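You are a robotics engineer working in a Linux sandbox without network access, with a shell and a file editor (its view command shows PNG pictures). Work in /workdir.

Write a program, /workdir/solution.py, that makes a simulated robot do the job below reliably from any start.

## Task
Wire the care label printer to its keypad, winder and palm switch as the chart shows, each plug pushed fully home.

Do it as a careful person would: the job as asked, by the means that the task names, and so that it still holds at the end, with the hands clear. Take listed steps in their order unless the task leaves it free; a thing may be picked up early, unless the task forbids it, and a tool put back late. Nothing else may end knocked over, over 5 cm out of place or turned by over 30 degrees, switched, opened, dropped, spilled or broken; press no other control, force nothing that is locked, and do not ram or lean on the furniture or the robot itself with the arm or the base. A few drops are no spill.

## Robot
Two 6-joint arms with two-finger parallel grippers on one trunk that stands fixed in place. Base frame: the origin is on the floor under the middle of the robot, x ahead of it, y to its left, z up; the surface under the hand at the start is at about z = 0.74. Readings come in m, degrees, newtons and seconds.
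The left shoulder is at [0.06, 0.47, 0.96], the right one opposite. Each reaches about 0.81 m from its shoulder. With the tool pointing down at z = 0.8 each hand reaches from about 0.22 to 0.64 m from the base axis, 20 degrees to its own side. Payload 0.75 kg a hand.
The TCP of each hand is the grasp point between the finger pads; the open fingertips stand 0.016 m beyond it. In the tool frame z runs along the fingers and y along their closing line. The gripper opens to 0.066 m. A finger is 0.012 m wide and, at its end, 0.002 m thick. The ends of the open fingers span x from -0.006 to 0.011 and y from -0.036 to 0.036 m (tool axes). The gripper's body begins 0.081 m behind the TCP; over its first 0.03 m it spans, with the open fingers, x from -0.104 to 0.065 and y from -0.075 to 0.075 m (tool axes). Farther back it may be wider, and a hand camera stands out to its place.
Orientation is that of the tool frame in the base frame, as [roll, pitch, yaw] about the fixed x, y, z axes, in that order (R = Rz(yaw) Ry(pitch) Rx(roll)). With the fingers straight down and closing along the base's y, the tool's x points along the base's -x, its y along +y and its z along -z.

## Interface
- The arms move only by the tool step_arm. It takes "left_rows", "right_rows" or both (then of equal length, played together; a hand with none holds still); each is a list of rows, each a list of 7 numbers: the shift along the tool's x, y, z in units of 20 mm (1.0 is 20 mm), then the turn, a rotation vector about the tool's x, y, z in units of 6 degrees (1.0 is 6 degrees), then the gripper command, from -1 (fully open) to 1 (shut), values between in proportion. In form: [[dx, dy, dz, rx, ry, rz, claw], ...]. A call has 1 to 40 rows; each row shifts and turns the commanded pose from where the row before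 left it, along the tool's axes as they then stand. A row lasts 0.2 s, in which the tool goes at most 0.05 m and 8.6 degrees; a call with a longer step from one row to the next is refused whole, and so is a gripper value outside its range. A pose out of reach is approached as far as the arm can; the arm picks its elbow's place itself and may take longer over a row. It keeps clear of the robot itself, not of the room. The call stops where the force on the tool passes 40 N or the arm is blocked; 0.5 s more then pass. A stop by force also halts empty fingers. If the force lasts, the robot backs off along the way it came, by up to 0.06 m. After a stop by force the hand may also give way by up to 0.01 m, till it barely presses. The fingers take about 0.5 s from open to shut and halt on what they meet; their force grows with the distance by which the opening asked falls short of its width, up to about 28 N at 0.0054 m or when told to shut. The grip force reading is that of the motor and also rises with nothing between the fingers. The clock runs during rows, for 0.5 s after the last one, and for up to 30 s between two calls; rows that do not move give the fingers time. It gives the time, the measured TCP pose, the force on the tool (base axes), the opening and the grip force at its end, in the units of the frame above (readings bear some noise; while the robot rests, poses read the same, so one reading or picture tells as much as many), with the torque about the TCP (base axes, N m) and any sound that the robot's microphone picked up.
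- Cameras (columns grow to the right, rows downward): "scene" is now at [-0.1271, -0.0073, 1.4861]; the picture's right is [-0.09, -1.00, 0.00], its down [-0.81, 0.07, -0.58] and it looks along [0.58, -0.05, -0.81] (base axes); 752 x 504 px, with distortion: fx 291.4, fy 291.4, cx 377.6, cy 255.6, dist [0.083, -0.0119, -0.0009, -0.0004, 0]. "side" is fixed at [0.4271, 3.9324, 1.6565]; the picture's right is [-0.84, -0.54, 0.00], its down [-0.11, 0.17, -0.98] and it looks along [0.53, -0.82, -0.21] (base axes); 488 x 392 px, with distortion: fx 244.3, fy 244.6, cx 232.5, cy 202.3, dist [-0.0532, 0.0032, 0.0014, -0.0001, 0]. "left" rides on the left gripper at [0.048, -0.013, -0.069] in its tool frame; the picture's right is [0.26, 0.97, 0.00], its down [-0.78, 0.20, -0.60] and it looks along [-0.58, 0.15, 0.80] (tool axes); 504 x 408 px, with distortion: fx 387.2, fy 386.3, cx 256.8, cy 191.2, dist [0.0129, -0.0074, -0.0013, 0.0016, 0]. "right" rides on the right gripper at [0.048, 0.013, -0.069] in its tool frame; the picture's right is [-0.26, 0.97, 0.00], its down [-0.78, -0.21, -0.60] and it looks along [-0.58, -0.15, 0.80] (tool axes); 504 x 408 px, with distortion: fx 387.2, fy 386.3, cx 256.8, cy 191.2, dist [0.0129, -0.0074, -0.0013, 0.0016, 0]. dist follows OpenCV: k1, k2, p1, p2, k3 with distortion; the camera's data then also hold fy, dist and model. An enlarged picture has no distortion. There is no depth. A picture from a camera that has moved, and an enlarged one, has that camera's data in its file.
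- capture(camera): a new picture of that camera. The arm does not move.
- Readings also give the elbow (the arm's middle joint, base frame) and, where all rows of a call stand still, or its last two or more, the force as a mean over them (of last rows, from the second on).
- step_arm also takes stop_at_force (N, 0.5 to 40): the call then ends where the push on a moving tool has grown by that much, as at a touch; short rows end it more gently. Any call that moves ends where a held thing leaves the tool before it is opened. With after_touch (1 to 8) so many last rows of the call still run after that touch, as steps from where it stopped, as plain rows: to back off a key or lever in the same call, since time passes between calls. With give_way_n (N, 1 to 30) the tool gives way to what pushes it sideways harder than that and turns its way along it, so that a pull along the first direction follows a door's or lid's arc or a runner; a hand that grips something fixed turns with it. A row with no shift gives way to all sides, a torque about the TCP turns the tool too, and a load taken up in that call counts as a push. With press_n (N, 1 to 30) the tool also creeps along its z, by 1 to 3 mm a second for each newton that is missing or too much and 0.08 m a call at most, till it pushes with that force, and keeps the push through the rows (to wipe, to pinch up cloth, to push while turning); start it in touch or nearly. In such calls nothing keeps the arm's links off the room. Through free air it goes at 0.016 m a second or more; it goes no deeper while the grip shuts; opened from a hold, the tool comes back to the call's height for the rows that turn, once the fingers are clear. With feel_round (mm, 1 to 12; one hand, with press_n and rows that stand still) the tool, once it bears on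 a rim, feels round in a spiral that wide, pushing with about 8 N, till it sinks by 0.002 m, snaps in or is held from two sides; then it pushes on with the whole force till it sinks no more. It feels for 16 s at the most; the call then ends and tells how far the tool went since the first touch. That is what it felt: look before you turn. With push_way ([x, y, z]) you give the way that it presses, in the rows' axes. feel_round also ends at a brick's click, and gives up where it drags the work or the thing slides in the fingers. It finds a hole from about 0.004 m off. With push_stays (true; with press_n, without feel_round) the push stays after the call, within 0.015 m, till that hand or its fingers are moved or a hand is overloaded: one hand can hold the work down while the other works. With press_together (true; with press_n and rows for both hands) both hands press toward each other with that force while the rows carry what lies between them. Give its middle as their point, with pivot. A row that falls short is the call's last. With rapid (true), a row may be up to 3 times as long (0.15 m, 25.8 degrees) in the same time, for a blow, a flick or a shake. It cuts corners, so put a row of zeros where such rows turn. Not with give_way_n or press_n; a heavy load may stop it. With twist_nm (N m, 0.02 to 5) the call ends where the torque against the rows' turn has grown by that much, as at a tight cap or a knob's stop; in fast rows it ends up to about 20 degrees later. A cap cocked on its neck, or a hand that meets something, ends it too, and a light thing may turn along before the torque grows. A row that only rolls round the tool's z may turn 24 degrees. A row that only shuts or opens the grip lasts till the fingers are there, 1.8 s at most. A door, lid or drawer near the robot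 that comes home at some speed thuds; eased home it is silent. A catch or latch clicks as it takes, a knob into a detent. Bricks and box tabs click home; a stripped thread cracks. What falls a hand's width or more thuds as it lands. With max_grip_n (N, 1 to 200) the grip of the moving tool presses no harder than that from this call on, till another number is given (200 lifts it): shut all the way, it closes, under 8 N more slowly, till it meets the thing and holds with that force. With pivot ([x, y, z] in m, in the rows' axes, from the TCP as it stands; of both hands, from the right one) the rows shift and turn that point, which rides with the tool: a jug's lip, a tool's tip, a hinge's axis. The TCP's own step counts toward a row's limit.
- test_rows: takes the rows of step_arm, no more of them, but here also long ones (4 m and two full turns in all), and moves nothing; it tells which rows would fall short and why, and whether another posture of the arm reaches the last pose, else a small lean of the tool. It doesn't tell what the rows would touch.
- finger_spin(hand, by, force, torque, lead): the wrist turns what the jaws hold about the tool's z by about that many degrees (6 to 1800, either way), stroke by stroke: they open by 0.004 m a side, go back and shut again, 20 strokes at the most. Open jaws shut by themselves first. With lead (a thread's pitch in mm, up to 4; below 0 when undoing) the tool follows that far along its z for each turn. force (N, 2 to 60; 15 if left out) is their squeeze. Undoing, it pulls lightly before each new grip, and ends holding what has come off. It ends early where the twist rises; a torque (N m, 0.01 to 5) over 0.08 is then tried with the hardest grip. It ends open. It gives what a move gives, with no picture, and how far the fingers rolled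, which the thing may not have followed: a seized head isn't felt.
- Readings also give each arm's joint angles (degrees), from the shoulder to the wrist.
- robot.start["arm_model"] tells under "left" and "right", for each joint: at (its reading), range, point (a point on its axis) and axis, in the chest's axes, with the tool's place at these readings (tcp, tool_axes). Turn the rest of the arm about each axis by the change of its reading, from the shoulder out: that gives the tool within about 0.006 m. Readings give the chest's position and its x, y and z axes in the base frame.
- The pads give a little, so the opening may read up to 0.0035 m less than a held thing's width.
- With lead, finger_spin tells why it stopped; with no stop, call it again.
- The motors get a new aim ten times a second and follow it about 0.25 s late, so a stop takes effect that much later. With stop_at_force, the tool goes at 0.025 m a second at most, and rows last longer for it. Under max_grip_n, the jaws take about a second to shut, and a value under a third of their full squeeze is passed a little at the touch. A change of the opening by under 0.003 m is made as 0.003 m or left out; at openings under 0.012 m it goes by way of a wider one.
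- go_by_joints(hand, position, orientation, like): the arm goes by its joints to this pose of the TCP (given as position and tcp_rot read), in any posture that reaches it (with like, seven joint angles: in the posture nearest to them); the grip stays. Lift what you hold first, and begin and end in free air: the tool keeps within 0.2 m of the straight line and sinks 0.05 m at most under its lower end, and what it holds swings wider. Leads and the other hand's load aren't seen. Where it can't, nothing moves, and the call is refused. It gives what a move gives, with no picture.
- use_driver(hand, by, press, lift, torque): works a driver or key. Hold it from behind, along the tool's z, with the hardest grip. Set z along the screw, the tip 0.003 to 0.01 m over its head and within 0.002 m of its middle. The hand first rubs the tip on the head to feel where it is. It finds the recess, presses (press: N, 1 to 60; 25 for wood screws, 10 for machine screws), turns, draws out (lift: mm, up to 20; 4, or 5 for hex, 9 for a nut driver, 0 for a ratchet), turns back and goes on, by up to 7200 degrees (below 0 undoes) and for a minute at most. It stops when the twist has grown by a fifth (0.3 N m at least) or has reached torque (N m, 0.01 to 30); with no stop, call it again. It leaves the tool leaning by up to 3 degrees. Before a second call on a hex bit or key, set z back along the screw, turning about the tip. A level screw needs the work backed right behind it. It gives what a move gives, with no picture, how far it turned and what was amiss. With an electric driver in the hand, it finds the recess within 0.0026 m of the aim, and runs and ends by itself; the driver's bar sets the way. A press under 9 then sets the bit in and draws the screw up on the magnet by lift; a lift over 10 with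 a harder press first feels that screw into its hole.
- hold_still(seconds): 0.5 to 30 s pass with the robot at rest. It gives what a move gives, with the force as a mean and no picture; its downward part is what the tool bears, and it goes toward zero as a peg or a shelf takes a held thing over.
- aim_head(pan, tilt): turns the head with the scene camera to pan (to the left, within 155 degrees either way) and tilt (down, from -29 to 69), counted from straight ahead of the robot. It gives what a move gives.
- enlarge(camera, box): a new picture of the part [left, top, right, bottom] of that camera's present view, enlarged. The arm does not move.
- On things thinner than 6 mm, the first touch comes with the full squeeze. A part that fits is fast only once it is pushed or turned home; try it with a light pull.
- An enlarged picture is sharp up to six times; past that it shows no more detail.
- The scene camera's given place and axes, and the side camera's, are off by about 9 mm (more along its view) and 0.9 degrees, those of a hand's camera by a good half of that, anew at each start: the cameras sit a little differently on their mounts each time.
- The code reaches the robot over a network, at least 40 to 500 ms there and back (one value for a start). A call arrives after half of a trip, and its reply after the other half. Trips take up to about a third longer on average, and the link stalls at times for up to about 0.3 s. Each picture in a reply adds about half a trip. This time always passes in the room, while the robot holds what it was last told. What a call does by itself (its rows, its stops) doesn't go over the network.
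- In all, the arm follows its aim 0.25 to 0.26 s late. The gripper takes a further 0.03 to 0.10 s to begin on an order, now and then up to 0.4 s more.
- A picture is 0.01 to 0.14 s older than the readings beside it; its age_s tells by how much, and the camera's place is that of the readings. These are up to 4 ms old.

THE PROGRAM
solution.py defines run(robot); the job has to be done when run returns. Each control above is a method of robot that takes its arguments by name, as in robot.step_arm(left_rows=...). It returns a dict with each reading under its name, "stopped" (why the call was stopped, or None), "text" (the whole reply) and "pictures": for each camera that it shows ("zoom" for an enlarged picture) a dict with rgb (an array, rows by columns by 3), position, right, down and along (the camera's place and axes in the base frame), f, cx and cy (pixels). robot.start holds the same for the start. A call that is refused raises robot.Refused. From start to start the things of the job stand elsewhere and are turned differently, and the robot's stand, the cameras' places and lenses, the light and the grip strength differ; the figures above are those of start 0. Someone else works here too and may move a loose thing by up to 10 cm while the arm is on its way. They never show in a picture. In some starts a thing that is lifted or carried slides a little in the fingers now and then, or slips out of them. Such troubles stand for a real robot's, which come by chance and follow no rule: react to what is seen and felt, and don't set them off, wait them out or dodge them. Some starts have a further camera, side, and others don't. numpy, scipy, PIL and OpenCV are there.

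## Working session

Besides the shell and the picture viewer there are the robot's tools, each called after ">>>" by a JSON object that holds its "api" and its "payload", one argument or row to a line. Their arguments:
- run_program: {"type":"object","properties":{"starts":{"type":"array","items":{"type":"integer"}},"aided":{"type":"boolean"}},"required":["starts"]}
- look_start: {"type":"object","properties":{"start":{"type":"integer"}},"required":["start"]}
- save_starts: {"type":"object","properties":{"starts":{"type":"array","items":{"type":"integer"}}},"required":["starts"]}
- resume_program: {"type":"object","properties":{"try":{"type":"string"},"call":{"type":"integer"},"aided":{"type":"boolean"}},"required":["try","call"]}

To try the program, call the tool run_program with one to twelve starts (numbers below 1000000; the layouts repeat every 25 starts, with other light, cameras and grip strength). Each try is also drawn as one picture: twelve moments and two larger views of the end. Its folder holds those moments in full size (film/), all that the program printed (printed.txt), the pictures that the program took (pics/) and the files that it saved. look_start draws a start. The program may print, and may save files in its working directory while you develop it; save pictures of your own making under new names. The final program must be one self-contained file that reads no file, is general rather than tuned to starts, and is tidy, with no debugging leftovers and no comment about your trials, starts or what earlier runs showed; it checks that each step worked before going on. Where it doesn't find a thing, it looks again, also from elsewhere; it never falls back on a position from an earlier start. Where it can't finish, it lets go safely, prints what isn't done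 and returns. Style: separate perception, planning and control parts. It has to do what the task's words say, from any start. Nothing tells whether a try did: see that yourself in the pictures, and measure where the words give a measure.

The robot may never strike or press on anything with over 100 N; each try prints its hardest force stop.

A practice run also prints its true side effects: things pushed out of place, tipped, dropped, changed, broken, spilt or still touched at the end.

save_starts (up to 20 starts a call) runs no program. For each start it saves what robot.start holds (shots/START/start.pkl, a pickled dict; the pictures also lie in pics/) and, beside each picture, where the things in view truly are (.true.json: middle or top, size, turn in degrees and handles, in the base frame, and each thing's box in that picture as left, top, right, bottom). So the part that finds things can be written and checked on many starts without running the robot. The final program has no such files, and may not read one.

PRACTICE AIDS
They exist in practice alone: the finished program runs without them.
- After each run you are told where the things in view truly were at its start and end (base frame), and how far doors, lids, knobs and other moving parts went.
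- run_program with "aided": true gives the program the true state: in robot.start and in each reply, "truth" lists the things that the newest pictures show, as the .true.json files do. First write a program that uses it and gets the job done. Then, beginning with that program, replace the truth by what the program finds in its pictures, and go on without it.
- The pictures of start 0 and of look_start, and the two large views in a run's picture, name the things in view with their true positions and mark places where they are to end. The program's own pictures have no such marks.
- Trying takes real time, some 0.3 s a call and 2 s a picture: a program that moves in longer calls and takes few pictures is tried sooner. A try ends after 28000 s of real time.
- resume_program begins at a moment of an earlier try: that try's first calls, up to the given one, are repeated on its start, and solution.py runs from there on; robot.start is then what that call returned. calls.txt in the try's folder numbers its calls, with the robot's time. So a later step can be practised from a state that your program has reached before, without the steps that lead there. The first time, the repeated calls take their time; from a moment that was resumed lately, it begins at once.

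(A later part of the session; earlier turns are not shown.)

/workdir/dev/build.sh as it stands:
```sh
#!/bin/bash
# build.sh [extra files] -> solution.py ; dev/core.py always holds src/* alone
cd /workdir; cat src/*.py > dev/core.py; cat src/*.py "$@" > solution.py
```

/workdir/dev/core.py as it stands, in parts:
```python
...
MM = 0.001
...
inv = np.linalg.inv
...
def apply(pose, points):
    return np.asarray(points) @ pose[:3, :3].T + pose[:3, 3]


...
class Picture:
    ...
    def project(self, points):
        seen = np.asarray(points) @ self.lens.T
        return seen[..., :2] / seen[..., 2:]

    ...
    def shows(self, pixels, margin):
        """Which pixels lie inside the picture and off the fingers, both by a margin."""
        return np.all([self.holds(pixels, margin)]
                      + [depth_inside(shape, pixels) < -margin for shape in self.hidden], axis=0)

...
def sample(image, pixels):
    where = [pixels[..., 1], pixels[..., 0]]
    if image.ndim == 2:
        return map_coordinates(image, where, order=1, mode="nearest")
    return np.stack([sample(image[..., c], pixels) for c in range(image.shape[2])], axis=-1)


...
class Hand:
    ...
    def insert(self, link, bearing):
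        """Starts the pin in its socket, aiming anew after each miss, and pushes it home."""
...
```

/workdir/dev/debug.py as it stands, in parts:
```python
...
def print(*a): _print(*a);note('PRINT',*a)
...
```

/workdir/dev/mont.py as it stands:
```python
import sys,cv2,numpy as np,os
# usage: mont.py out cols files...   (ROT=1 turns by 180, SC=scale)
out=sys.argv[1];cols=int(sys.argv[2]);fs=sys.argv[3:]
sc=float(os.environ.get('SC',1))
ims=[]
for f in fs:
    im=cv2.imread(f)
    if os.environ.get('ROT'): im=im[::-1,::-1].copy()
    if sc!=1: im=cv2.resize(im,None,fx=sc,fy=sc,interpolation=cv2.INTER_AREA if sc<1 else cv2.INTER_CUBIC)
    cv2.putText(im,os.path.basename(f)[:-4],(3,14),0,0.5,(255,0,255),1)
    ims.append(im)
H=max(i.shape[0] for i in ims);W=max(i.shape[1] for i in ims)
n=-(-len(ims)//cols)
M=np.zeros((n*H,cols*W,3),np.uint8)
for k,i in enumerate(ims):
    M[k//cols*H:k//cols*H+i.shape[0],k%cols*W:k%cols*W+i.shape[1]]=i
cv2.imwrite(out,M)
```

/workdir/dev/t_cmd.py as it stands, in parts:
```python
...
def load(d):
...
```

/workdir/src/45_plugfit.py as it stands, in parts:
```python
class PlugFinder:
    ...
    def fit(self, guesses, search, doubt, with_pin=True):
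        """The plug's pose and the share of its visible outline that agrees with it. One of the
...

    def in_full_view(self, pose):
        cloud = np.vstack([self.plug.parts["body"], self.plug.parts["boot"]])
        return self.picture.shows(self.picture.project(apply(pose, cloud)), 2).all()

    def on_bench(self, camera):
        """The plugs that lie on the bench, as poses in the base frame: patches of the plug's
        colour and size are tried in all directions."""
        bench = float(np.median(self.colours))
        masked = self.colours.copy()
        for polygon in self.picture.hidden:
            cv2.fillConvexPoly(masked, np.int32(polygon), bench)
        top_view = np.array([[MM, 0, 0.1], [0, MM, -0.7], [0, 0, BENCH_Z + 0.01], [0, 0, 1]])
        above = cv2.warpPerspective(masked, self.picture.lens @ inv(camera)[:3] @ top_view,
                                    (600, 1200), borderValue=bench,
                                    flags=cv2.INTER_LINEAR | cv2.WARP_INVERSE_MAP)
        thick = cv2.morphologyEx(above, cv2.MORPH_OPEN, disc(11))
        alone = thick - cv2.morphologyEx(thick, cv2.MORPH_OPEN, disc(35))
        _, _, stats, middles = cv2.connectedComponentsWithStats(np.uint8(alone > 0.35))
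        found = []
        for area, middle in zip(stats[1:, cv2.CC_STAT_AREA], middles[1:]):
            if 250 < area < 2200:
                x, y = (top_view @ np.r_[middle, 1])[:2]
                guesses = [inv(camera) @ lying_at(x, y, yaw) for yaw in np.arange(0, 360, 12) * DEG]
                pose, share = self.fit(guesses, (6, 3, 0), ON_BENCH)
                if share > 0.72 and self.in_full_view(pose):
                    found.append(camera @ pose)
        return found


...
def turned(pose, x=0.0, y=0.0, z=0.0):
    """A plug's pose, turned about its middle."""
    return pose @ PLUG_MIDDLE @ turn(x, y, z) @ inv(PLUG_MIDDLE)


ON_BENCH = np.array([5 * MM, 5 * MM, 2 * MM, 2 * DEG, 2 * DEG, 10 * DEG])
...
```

View /workdir/v/a.png

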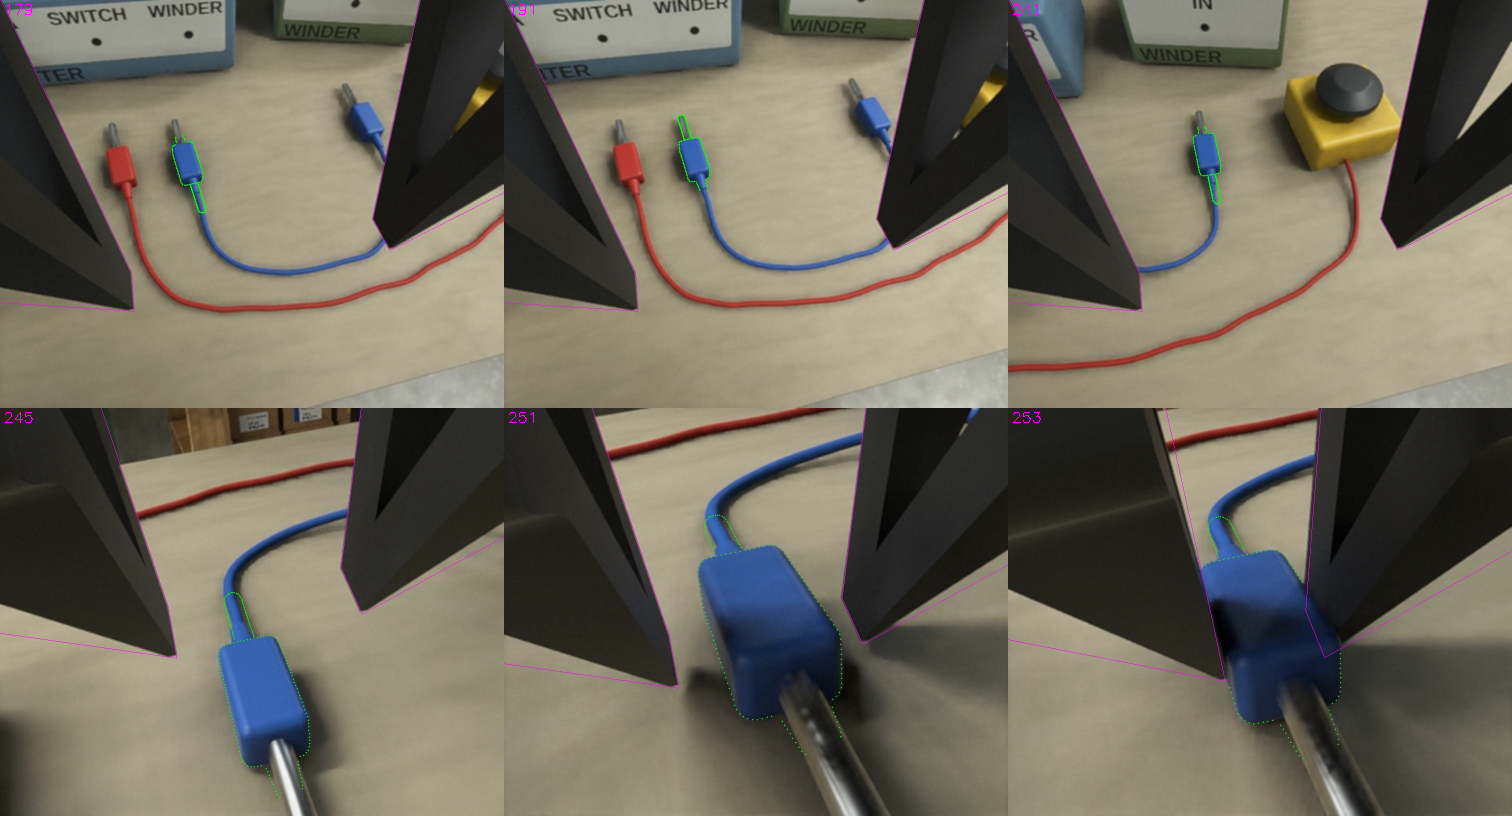

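```bash
cd /workdir && awk '$1>=89 && $1<=240' runs/032_start63/log.txt | cut -c1-170 | grep -v "face keypad 3"; python - <<'E'
import pickle,numpy as np
np.set_printoptions(precision=3,suppress=True,linewidth=200)
C=pickle.load(open('/workdir/runs/032_start63/cmds.pkl','rb'))
for c in C:
    if 148<c['n']<159 or 509<c['n']<514 or 762<c['n']<773: print(c['n'],c['side'],c['who'],c['q'],c['pose'][:3,3],c['gap'])
E
```

```text
89 151.3 plug 0.87 [ 3.  -0.1  0.4 -0.3 -1.1 -0.4]
89 151.3 inspect black plug in DATA of the printer [-1.5 -0.1  0.4 -0.3 -1.1 -0.4]
89 151.3 SIDE black plug in OUT of the keypad right
92 156.0 face keypad 5 10 [ 1.  -0.3 -0.8  0.  -0.1 -6.3]
97 162.1 plug 0.25 [-0.3 -1.1 -0.8  0.3  1.8  0.9]
97 162.1 plug 0.26 [-2.1 -0.4  1.4  2.2 -0.5  4.5]
97 162.1 inspect black plug in OUT of the keypad None
101 174.0 found 1.0 [441.2  66.1 747.1  -0.4   0.9 -23. ]
105 180.8 plug 1.0 [ 1.1 -1.3 -0.9  0.8 -0.3  0.2]
107 182.8 plug 0.93 [ 0.2  0.5 -1.   1.9 -1.1  0.1]
115 191.3 plug 0.93 [-0.1 -0.2 -0.5  1.3 -0.9  0. ]
117 193.6 plug 0.95 [-0.2  1.2  1.9 -0.7 -0.2 -0.7]
130 220.9 found 1.0 [370.5 -23.7 747.1  -0.6  -0.2  -0.3]
133 227.5 plug 0.86 [-1.3  1.2 -0.5 -0.6  0.   0.5]
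135 229.7 plug 0.9 [-1.   0.2 -0.2 -0.2  0.4  0. ]
138 232.8 plug 0.92 [ 0.4 -0.2 -0.4 -0.5  0.3  0. ]
140 235.1 plug 0.94 [ 0.7  1.1  0.9 -0.5 -2.1  1.3]
143 240.6 plug 0.57 [ 1.4 -0.1  4.3  0.3 -0.2 -0.3]
143 240.6 plug 0.77 [ 2.9 -0.5 -7.   1.3 10.9  0.5]
145 243.3 face keypad 2 8 [-1.5  1.6 -0.4  0.2  0.9  0.2]
146 243.3 plug 0.81 [-1.6  0.4  0.3 -0.3 -0.4 -0.3]
148 245.4 face keypad 2 8 [-0.2 -0.4 -0.4 -0.1  0.8  0. ]
149 245.4 plug 0.79 [ 0.1 -0.3 -0.5  0.2  0.9 -0.6]
149 245.4 plug 0.8 [ 0.2 -0.2 -1.   0.3  1.9 -0.3]
149 245.4 STATE enter black plug in OUT of the keypad
152 250.2 settle 2 [-2.3 -0.  -0.7 -0.  -0.1  0.2]
153 252.5 poke [ 3.2 -1.2 -0.2  0.1  0.  -0.2] [-5.  -8.   4.3]
153 252.5 STATE push black plug in OUT of the keypad
154 254.8 push 2.0 2.0 False [ 3.5  0.7 -1.3 -0.2 -0.1 -0. ] [-4.3 -2.3 -3.6]
155 257.1 push 5.0 0.81 False [ 3.6 -4.2 -2.5 -0.2  0.3 -0.3] [-7.9 -5.4 -3.3]
156 259.4 push 8.0 0.56 False [ 4.5 -3.5 -3.9 -0.1  0.3 -0.4] [-12.2  -7.4  -2. ]
157 261.7 push 9.5 1.42 False [ 5.9 -3.3 -5.4 -0.6  0.2  0. ] [-10.2  -5.7  -2.7]
161 268.6 PRINT black plug in OUT of the keypad: the plug slips or the keypad gives way
161 268.6 SIDE black plug in OUT of the keypad right
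164 271.3 plug 0.26 [-0.7 -1.  -0.5  0.3  1.3  1.3]
164 271.3 plug 0.28 [ 2.1 -1.1 -1.4  1.5  3.5  2.1]
164 271.3 inspect black plug in OUT of the keypad None
182 319.0 found 1.0 [505.8  54.1 748.2   0.8   0.2 155.6]
186 327.6 PRINT black plug in OUT of the keypad: the plug is out of the left hand's reach
186 327.6 SIDE black plug in OUT of the keypad right
191 339.1 plug 0.27 [-2.3 -0.9  0.7 -0.4 -1.4  0.3]
191 339.1 plug 0.26 [ 5.2 -1.3 -2.2  1.9 -5.3  3.1]
191 339.1 inspect black plug in OUT of the keypad None
238 453.9 PRINT black plug in OUT of the keypad: no loose plug is to be seen
150 right ['move', 'insert'] [57.7, 54.8, 0.0, 69.8, -79.3, 20.6, 94.5] [0.478 0.061 0.797] 0.0168
151 right ['nudge', 'nudge_point'] [57.4, 54.8, 0.0, 70.0, -80.1, 20.5, 94.9] [0.48  0.059 0.797] 0.0168
152 right ['nudge', 'nudge_point'] [57.6, 54.7, 0.0, 70.2, -80.3, 20.6, 95.4] [0.479 0.06  0.796] 0.0168
153 right ['push', 'stroke'] [57.3, 55.6, 0.0, 68.2, -77.3, 20.9, 92.3] [0.484 0.062 0.797] 0.0168
154 right ['push', 'stroke'] [57.4, 55.9, 0.0, 67.8, -77.4, 21.0, 92.1] [0.484 0.064 0.796] 0.0168
155 right ['push', 'stroke'] [57.1, 55.7, 0.0, 68.2, -77.2, 20.9, 92.1] [0.486 0.06  0.795] 0.0168
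156 right ['push', 'stroke'] [57.1, 56.1, 0.0, 67.7, -77.0, 21.0, 91.9] [0.487 0.061 0.794] 0.0168
157 right ['push', 'stroke'] [57.0, 56.6, 0.0, 67.2, -76.9, 20.8, 91.1] [0.488 0.062 0.792] 0.0168
158 right ['relax', 'let_go'] [57.1, 56.6, 0.0, 67.5, -78.9, 20.5, 93.3] [0.487 0.063 0.791] 0.0168
510 left ['nudge', 'nudge_point'] [45.4, 56.6, 0.0, 58.4, -6.5, 44.3, 28.8] [0.51  0.035 0.762] 0.0325
511 left ['nudge', 'nudge_point'] [45.4, 56.8, 0.0, 58.0, -6.3, 44.6, 29.2] [0.511 0.035 0.763] 0.0325
512 left ['nudge', 'nudge_point'] [45.5, 57.1, 0.0, 57.5, -6.5, 44.9, 29.5] [0.511 0.033 0.763] 0.0339
513 left ['relax', 'let_go'] [45.5, 57.0, 0.0, 57.1, -6.3, 45.2, 29.4] [0.512 0.033 0.764] 0.0339
763 right ['relax', 'put_down'] [56.2, 69.3, 0.0, 27.8, -20.9, 53.8, 38.4] [0.496 0.078 0.809] 0.0168
764 right ['move', 'put_down'] [57.4, 61.6, 0.0, 44.0, -24.1, 46.6, 44.0] [0.475 0.069 0.805] 0.0168
765 right ['move', 'carry'] [57.4, 59.5, 0.0, 42.5, -22.9, 50.2, 42.1] [0.476 0.069 0.834] 0.0168
766 right ['move', 'carry'] [71.6, 38.6, 0.0, 89.7, -57.7, 46.8, 105.5] [ 0.343 -0.008  0.826] 0.0168
767 right ['move', 'put_down'] [71.7, 47.0, 0.0, 87.7, -62.4, 43.7, 113.3] [ 0.343 -0.005  0.762] 0.0168
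768 right ['relax', 'let_go'] [71.7, 47.1, 0.0, 87.7, -62.6, 43.6, 113.4] [ 0.342 -0.004  0.763] 0.0168
769 right ['set_gap', 'let_go'] [71.7, 47.0, 0.0, 87.6, -62.5, 43.7, 113.1] [ 0.342 -0.004  0.763] 0.0339
770 right ['move', 'let_go'] [72.4, 35.2, 0.0, 88.4, -54.3, 50.0, 101.5] [ 0.338 -0.003  0.859] 0.0339
771 right ['set_gap', 'let_go'] [72.4, 35.2, 0.0, 88.4, -54.3, 50.0, 101.3] [ 0.339 -0.003  0.86 ] 0.0658
772 right ['move', 'travel'] [49.2, 45.3, 0.0, 58.7, -11.3, 67.4, 58.9] [ 0.464 -0.057  0.862] 0.0658
```

```bash
cd /workdir && ROT=1 SC=0.4 python dev/mont.py v/a.png 4 runs/032_start63/dbg/{140,143,149,164,182,191}.jpg  runs/032_start63/dbg/{50,51}[0-9].jpg 2>&1 | tail -1; ls runs/032_start63/dbg | tr '\n' ' '
```

```text
TypeError: 'NoneType' object is not subscriptable
032.jpg 035.jpg 037.jpg 041.jpg 044.jpg 046.jpg 049.jpg 054.jpg 056.jpg 059.jpg 061.jpg 064.jpg 067.jpg 070.jpg 089.jpg 097.jpg 101.jpg 105.jpg 107.jpg 115.jpg 117.jpg 130.jpg 133.jpg 135.jpg 138.jpg 140.jpg 143.jpg 146.jpg 149.jpg 164.jpg 182.jpg 191.jpg 242.jpg 245.jpg 249.jpg 251.jpg 254.jpg 256.jpg 259.jpg 262.jpg 265.jpg 288.jpg 293.jpg 296.jpg 299.jpg 301.jpg 305.jpg 307.jpg 310.jpg 313.jpg 316.jpg 338.jpg 343.jpg 346.jpg 349.jpg 351.jpg 354.jpg 356.jpg 359.jpg 362.jpg 365.jpg 386.jpg 391.jpg 416.jpg 442.jpg 467.jpg 493.jpg 497.jpg 501.jpg 503.jpg 525.jpg 529.jpg 533.jpg 535.jpg 549.jpg 551.jpg 567.jpg 571.jpg 575.jpg 577.jpg 580.jpg 582.jpg 596.jpg 599.jpg 601.jpg 606.jpg 608.jpg 611.jpg 614.jpg 617.jpg 628.jpg 632.jpg 636.jpg 638.jpg 652.jpg 654.jpg 668.jpg 671.jpg 673.jpg 676.jpg 678.jpg 681.jpg 684.jpg 687.jpg 703.jpg 707.jpg 711.jpg 713.jpg 727.jpg 729.jpg 743.jpg 746.jpg 748.jpg 751.jpg 753.jpg 756.jpg 759.jpg 762.jpg 775.jpg 780.jpg 785.jpg 790.jpg 
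```

View /workdir/v/a.png

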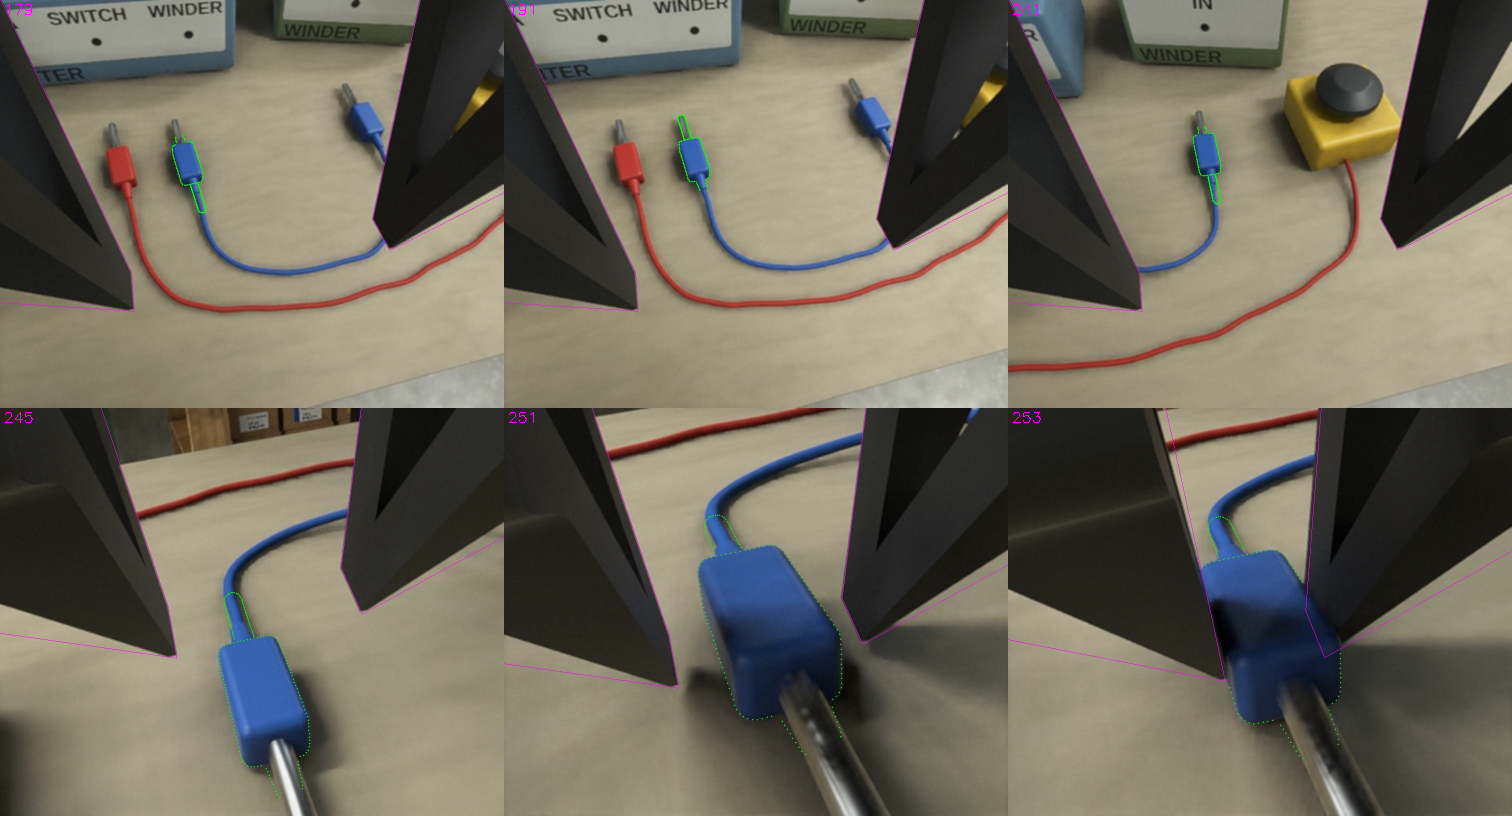

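```bash
cd /workdir && rm v/a.png; ROT=1 SC=0.37 python dev/mont.py v/a.png 4 runs/032_start63/dbg/{140,143,149,164,182,503,611,617}.jpg
```

```text
(no output)
```

View /workdir/v/a.png

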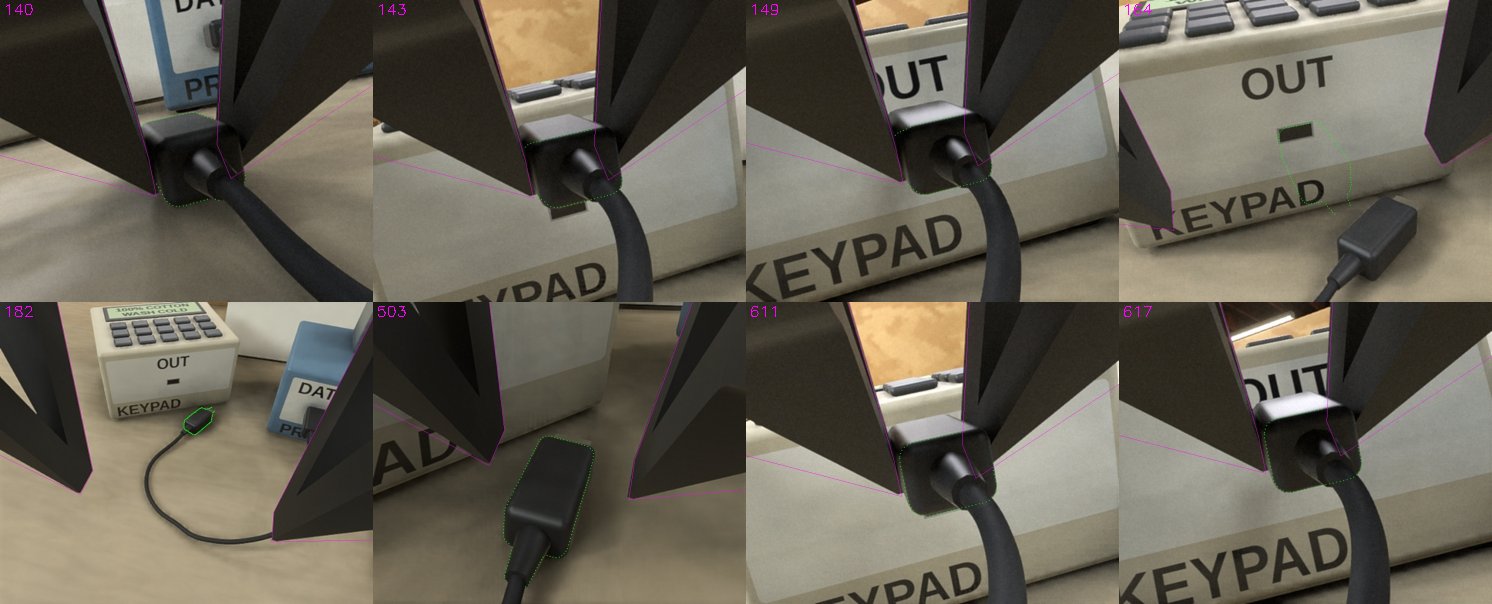

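```bash
cd /workdir && cat > dev/t_steep.py <<'E'
import pickle,sys,glob;sys.path.insert(0,'dev')
from core import *
np.set_printoptions(precision=1, suppress=True, linewidth=220,floatmode='fixed',sign=' ')
for d in sorted(sum([glob.glob(f'runs/{a}*') for a in sys.argv[1:]],[])):
  L=[]
  for s in pickle.load(open(d+'/shots.pkl','rb')):
    if s['tag']=='plug' and s['held'] and s['colour']=='black':
        eye=inv(s['pose'])[:3,3];e=np.degrees(np.arctan2(eye[2]-.0074,-eye[0]))
        if e<24: L.append(f"{s['n']}:e{e:.0f}/{s['share']:.2f}")
  if L: print(d[5:],*L[:24])
E
python dev/t_steep.py 026 028 029 030 031 032;  ROT=1 SC=0.37 python dev/mont.py v/a.png 4 runs/032_start57/dbg/{131,139,142}.jpg runs/032_start54/dbg/{160,163}.jpg 2>&1 | tail -1; ls runs/032_start57/dbg runs/032_start54/dbg | tr '\n' ' '
```

```text
026_start7 120:e19/0.91 123:e19/0.91 126:e19/0.98 129:e19/0.95 137:e19/0.95
030_start38 104:e23/0.95 107:e23/0.95 110:e22/0.96
032_start54 154:e13/0.97 157:e12/0.91 160:e13/0.79 160:e13/0.80 163:e13/0.80
032_start57 133:e23/0.86
032_start63 140:e8/0.94 143:e6/0.57 143:e-0/0.77 146:e0/0.81 149:e-1/0.79 149:e-1/0.80 551:e6/0.46 608:e7/0.94 611:e8/0.57 611:e-5/0.82 614:e-5/0.87 617:e-5/0.87 678:e6/0.88 681:e-0/0.77 681:e-7/0.88 684:e-7/0.85 687:e-7/0.92 753:e7/0.94 756:e16/0.64 756:e17/0.73 759:e17/0.97 762:e17/0.92
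runs/032_start54/dbg: 038.jpg 047.jpg 049.jpg 051.jpg 055.jpg 060.jpg 063.jpg 068.jpg 070.jpg 073.jpg 075.jpg 078.jpg 081.jpg 084.jpg 102.jpg 111.jpg 115.jpg 120.jpg 122.jpg 131.jpg 139.jpg 143.jpg 148.jpg 150.jpg 152.jpg 154.jpg 157.jpg 160.jpg 163.jpg 182.jpg 187.jpg 190.jpg 192.jpg 196.jpg 198.jpg 203.jpg 205.jpg 208.jpg 211.jpg 214.jpg 237.jpg 242.jpg 245.jpg 249.jpg 251.jpg 255.jpg 257.jpg 260.jpg 263.jpg 266.jpg 290.jpg 295.jpg 298.jpg 302.jpg 304.jpg 306.jpg 308.jpg 311.jpg 314.jpg 317.jpg 340.jpg 345.jpg 350.jpg 355.jpg 360.jpg  runs/032_start57/dbg: 037.jpg 039.jpg 042.jpg 044.jpg 046.jpg 056.jpg 058.jpg 063.jpg 066.jpg 068.jpg 071.jpg 076.jpg 078.jpg 081.jpg 083.jpg 086.jpg 089.jpg 092.jpg 112.jpg 118.jpg 121.jpg 125.jpg 127.jpg 131.jpg 133.jpg 136.jpg 139.jpg 142.jpg 152.jpg 171.jpg 176.jpg 179.jpg 188.jpg 191.jpg 195.jpg 197.jpg 200.jpg 202.jpg 205.jpg 208.jpg 211.jpg 233.jpg 238.jpg 241.jpg 245.jpg 247.jpg 251.jpg 253.jpg 265.jpg 271.jpg 276.jpg 
```

```bash
cd /workdir && python - <<'E'
def sub(p,a,b):
    s=open(p).read();assert s.count(a)==1,(p,a,s.count(a));open(p,'w').write(s.replace(a,b))
def between(p,a,b,new):
    s=open(p).read();i=s.index(a);j=s.index(b,i) if b else len(s);open(p,'w').write(s[:i]+new+s[j:])
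between('src/45_plugfit.py','    def in_full_view(','    def on_bench','''    def in_full_view(self, pose):
        cloud = np.vstack([self.plug.parts["body"], self.plug.parts["boot"]])
        return self.picture.shows(self.picture.project(apply(pose, cloud)), 2).all()

    def right_way_round(self, pose):
        """The pose or its reverse: the plug's colour goes on in the boot, but not in the pin."""
        axis = np.outer(np.arange(-50, -38) * MM, (1, 0, 0))
        return max(pose, turned(pose, z=np.pi),
                   key=lambda way: sample(self.colours, self.picture.project(apply(way, axis))).mean())

''')
sub('src/45_plugfit.py','''                pose, share = self.fit(guesses, (6, 3, 0), ON_BENCH)
''','''                pose, _ = self.fit(guesses, (6, 3, 0), ON_BENCH)
                pose, share = self.fit([self.right_way_round(pose)], (3, 1, 0), ON_BENCH)
''')
E
dev/build.sh dev/debug.py; ls runs/032_start63/pics | sed -n '20,26p'; cat runs/032_start63/pics/$(ls runs/032_start63/pics | grep zoom.json | sed -n 5p) | head -c 600; head -c 300 runs/032_start63/calls.txt
```

```text
020_zoom.png
022_zoom.json
022_zoom.png
025_zoom.json
025_zoom.png
027_zoom.json
027_zoom.png
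{"position": [0.2318, -0.2041, 1.0076], "right": [0.2562, 0.9658, -0.0393], "down": [0.8653, -0.2111, 0.4547], "along": [0.4308, -0.1505, -0.8898], "f": 387.5, "cx": 257.6, "cy": 190.8, "age_s": 0.028}1 1.8 s step_arm
2 5.3 s step_arm
3 7.0 s step_arm
4 7.3 s enlarge
5 9.0 s step_arm
6 9.2 s enlarge
7 12.4 s step_arm
8 12.6 s enlarge
9 15.6 s step_arm
10 15.8 s enlarge
11 20.8 s step_arm
12 23.5 s step_arm
13 25.2 s step_arm
14 25.4 s enlarge
15 27.1 s step_arm
16 27.3 s enlarge
17 30.3 s step_ar
```

```bash
cd /workdir; ls; wc -l src/*.py; cat dev/build.sh
```

```text
dev
pics
runs
shots
solution.py
src
start0
v
   71 src/10_geometry.py
   73 src/20_models.py
   53 src/25_plugmodel.py
  214 src/30_faces.py
  124 src/40_plugs.py
  123 src/45_plugfit.py
  143 src/50_calibration.py
  186 src/60_arm.py
   99 src/65_eye.py
  163 src/70_planning.py
  268 src/80_hand.py
  183 src/90_job.py
 1700 total
#!/bin/bash
# build.sh [extra files] -> solution.py ; dev/core.py always holds src/* alone
cd /workdir; cat src/*.py > dev/core.py; cat src/*.py "$@" > solution.py
```

```bash
cd /workdir; cat src/10_geometry.py src/20_models.py src/25_plugmodel.py
```

```text
import itertools
from collections import Counter
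from dataclasses import dataclass

import cv2
import numpy as np
from scipy.ndimage import map_coordinates
from scipy.optimize import least_squares
from scipy.spatial.transform import Rotation

MM = 0.001
DEG = np.pi / 180


# ======================================================================================
# Geometry. A pose is a 4 x 4 matrix; a twist is a shift and a rotation vector.
# ======================================================================================

inv = np.linalg.inv
norm = np.linalg.norm


def pose_of(rotation, position):
    pose = np.eye(4)
    pose[:3, :3], pose[:3, 3] = rotation, position
    return pose


def shift(x=0.0, y=0.0, z=0.0):
    return pose_of(np.eye(3), (x, y, z))


def turn(x=0.0, y=0.0, z=0.0):
    return pose_of(Rotation.from_rotvec((x, y, z)).as_matrix(), (0, 0, 0))


def from_twist(twist):
    return shift(*twist[:3]) @ turn(*twist[3:])


def to_twist(pose):
    return np.r_[pose[:3, 3], Rotation.from_matrix(pose[:3, :3]).as_rotvec()]


def apply(pose, points):
    return np.asarray(points) @ pose[:3, :3].T + pose[:3, 3]


def heading(pose):
    return np.arctan2(pose[1, 0], pose[0, 0])


def level(position, yaw):
    return shift(*position) @ turn(z=yaw)


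def hull_of(pixels):
    return cv2.convexHull(np.float32(pixels), clockwise=False, returnPoints=False).ravel()


def depth_inside(polygon, pixels):
    """How far inside a convex polygon from hull_of the pixels lie; below 0 outside."""
    along = np.roll(polygon, -1, axis=0) - polygon
    inward = np.c_[-along[:, 1], along[:, 0]] / np.maximum(norm(along, axis=1), 1e-9)[:, None]
    return (pixels @ inward.T - (polygon * inward).sum(axis=1)).min(axis=1)


def spread(length, angle):
    return np.array([length] * 3 + [angle] * 3)


# ======================================================================================
# What the things look like
# ======================================================================================

BENCH_Z = 0.74
SOCKET_HEIGHT = 0.045
DEVICE_ROW_X = 0.53     # about where the search for the devices begins

# Outlines of the capitals printed on the devices, in hundredths of their height.
GLYPHS = {
    "A": "101,0 80,0 72,26 33,26 25,0 4,0 40,100 65,100; 52,85 38,41 67,41",
    "C": "67,-1 49,-1 29,5 19,12 9,29 6,50 9,72 19,88 34,98 56,101 76,98 91,89 100,74 81,69 "
         "78,75 70,82 51,85 40,81 30,69 27,56 28,40 32,27 40,19 52,15 68,17 77,23 83,34 101,27 "
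         "87,8",
    "D": "85,87 95,72 99,51 96,32 88,17 79,8 64,2 10,0 10,100 61,99 75,94; 63,80 50,84 31,84 "
         "31,16 61,19 67,23 74,32 78,46 77,61 72,72",
    "E": "10,0 10,100 88,100 88,84 31,84 31,59 84,59 84,43 31,43 31,16 91,16 91,0",
    "H": "95,0 74,0 74,43 31,43 31,0 10,0 10,100 31,100 31,60 74,60 74,100 95,100",
    "I": "10,0 10,100 31,100 31,0",
    "K": "104,0 79,0 43,46 31,36 31,0 10,0 10,100 31,100 31,55 76,100 100,100 57,58",
    "N": "95,0 71,0 28,75 28,0 10,0 10,100 34,100 77,24 77,100 95,100",
    "O": "107,50 104,31 93,13 75,1 56,-1 35,2 19,12 9,29 6,50 9,72 19,88 35,98 56,101 78,98 "
         "94,88 104,72; 80,73 72,81 61,85 44,83 35,76 29,65 27,45 31,32 38,22 48,16 61,15 69,17 "
         "78,24 85,45 85,60",
    "P": "82,92 88,85 92,73 91,59 86,49 78,41 66,36 31,35 31,0 10,0 10,100 60,100 71,98; 69,77 "
         "58,83 31,84 31,51 56,51 65,54 70,63",
    "R": "102,0 78,0 55,38 31,38 31,0 10,0 10,100 71,99 80,97 90,90 97,75 96,60 87,48 75,42; "
         "74,77 63,83 31,84 31,54 61,54 70,57 75,65",
    "S": "84,9 67,1 42,-1 22,3 9,14 4,26 24,29 32,18 49,14 65,18 71,28 69,34 64,38 27,48 14,57 "
         "10,65 9,78 13,89 19,94 32,100 55,101 73,97 82,91 89,76 68,74 62,83 48,87 34,84 29,75 "
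         "31,69 36,65 72,55 86,46 91,29 89,16",
    "T": "87,100 87,84 55,84 55,0 34,0 34,84 2,84 2,100",
    "U": "20,9 14,16 9,31 9,100 30,100 31,29 40,18 52,15 65,18 74,29 75,100 96,100 96,32 88,13 "
         "75,3 58,-1 33,1",
    "W": "111,0 86,0 69,79 51,0 26,0 0,100 21,100 39,20 57,100 81,100 98,20 116,100 137,100",
    "Y": "59,0 38,0 38,41 2,100 24,100 48,58 73,100 95,100 59,41",
}


@dataclass(frozen=True)
class Device:
    """A device by its front face, in mm. Face frame: x into the device, y left, z up,
    with the origin in the middle of the row of sockets."""
    name: str
    width: float
    channel: int        # the colour channel in which panel, case and print differ most
    case_shade: float   # brightness of the case in that channel, the panel's being 1
    words: tuple        # text, baseline z, height, y of each letter
    sockets: tuple      # label, kind of plug, y

    def socket(self, label):
        return next(shift(y=y * MM) for name, _, y in self.sockets if name == label)


PANEL_Z = (-19.0, 32.0)
PANEL_SHARE = 0.92

PRINTER = Device("printer", 230, 1, 0.58, (
    ("DATA", 16.9, 11.8, (97.85, 85.2, 74.0, 64.65)),
    ("SWITCH", 17.65, 10.2, (29.36, 19.55, 5.6, 1.44, -7.55, -18.15)),
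    ("WINDER", 17.85, 9.85, (-45.6, -59.08, -63.14, -73.5, -83.87, -93.5)),
    ("PRINTER", -36.5, 12.75, (101.28, 88.89, 75.53, 70.28, 56.92, 45.53, 33.13)),
), (("DATA", "flat", 75), ("SWITCH", "round", 0), ("WINDER", "round", -75)))
WINDER = Device("winder", 140, 1, 0.52, (
    ("IN", 16.9, 11.8, (8.95, 4.11)),
    ("WINDER", -36.5, 12.75, (61.79, 44.3, 38.98, 25.6, 12.2, -0.19)),
), (("IN", "round", 0),))
KEYPAD = Device("keypad", 150, 2, 0.78, (
    ("OUT", 16.9, 11.8, (18.0, 4.97, -7.3)),
    ("KEYPAD", -36.5, 12.75, (65.97, 52.69, 40.3, 27.98, 16.98, 3.41)),
), (("OUT", "flat", 0),))


def ring(x, radius):
    angles = np.linspace(0, 2 * np.pi, 24, endpoint=False)
    return np.c_[np.full(24, x), radius * np.cos(angles), radius * np.sin(angles)]


def rounded_block(low, high, radius):
    ways = np.array([w for w in itertools.product(range(-3, 4), repeat=3)
                     if max(map(abs, w)) == 3], float)
    ways = ways / norm(ways, axis=1, keepdims=True) * radius
    corners = itertools.product(*zip(np.add(low, radius), np.subtract(high, radius)))
    middle = np.add(low, high) / 2
    return np.vstack([c + ways[np.all(ways * np.sign(c - middle) >= 0, axis=1)]
                      for c in map(np.array, corners)])


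@dataclass(frozen=True, eq=False)
class Plug:
    """A plug as convex clouds of points. Plug frame: x along the pin, y across the wide side,
    with the origin on the front of the body, so that it lies on the socket when home."""
    colour: str
    kind: str
    pin_length: float
    parts: dict


PLUG_WIDTH, PLUG_THICKNESS = 18 * MM, 15 * MM
PLUG_MIDDLE = shift(-17 * MM)


def make_plug(colour, kind):
    """The flat kind's short blade hardly shows behind the body, so it has no cloud."""
    parts = {"body": rounded_block((-34.2, -8.9, -7.4), (0, 8.9, 7.4), 3.25),
             "boot": np.vstack([ring(-34.2, 4.45), ring(-46, 2.95)]),
             "cord": np.vstack([ring(-46, 2.0), ring(-52, 2.0)])}
    if kind == "round":
        parts["pin"] = np.vstack([ring(0, 3)] + [ring(27 + 3 * np.sin(a), 3 * np.cos(a))
                                                 for a in np.radians([0, 20, 40, 60, 80, 89])])
    return Plug(colour, kind, {"round": 30, "flat": 9}[kind] * MM,
                {name: cloud * MM for name, cloud in parts.items()})


BLACK, RED, BLUE = make_plug("black", "flat"), make_plug("red", "round"), make_plug("blue", "round")

# One finger's outline as the hand camera sees it, in the tool frame with the grip shut:
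# down its front edge, along its end and up its back.
FINGER_OUTLINE = np.array([(-16.0, 3.8, -25.0), (-1.8, 0.0, 15.6),
                           (8.2, 0.4, 16.6), (13.5, 12.0, -10.0)]) * MM
FINGER_ROOT = np.array([(-24.0, 6.0, -48.0), (18.0, 5.0, -48.0), (18.0, 30.0, -30.0),
                        (-20.0, 30.0, -40.0)]) * MM
FINGER_END = np.array([3.2, 0.0, 16.0]) * MM
FULL_GAP = 0.066
```

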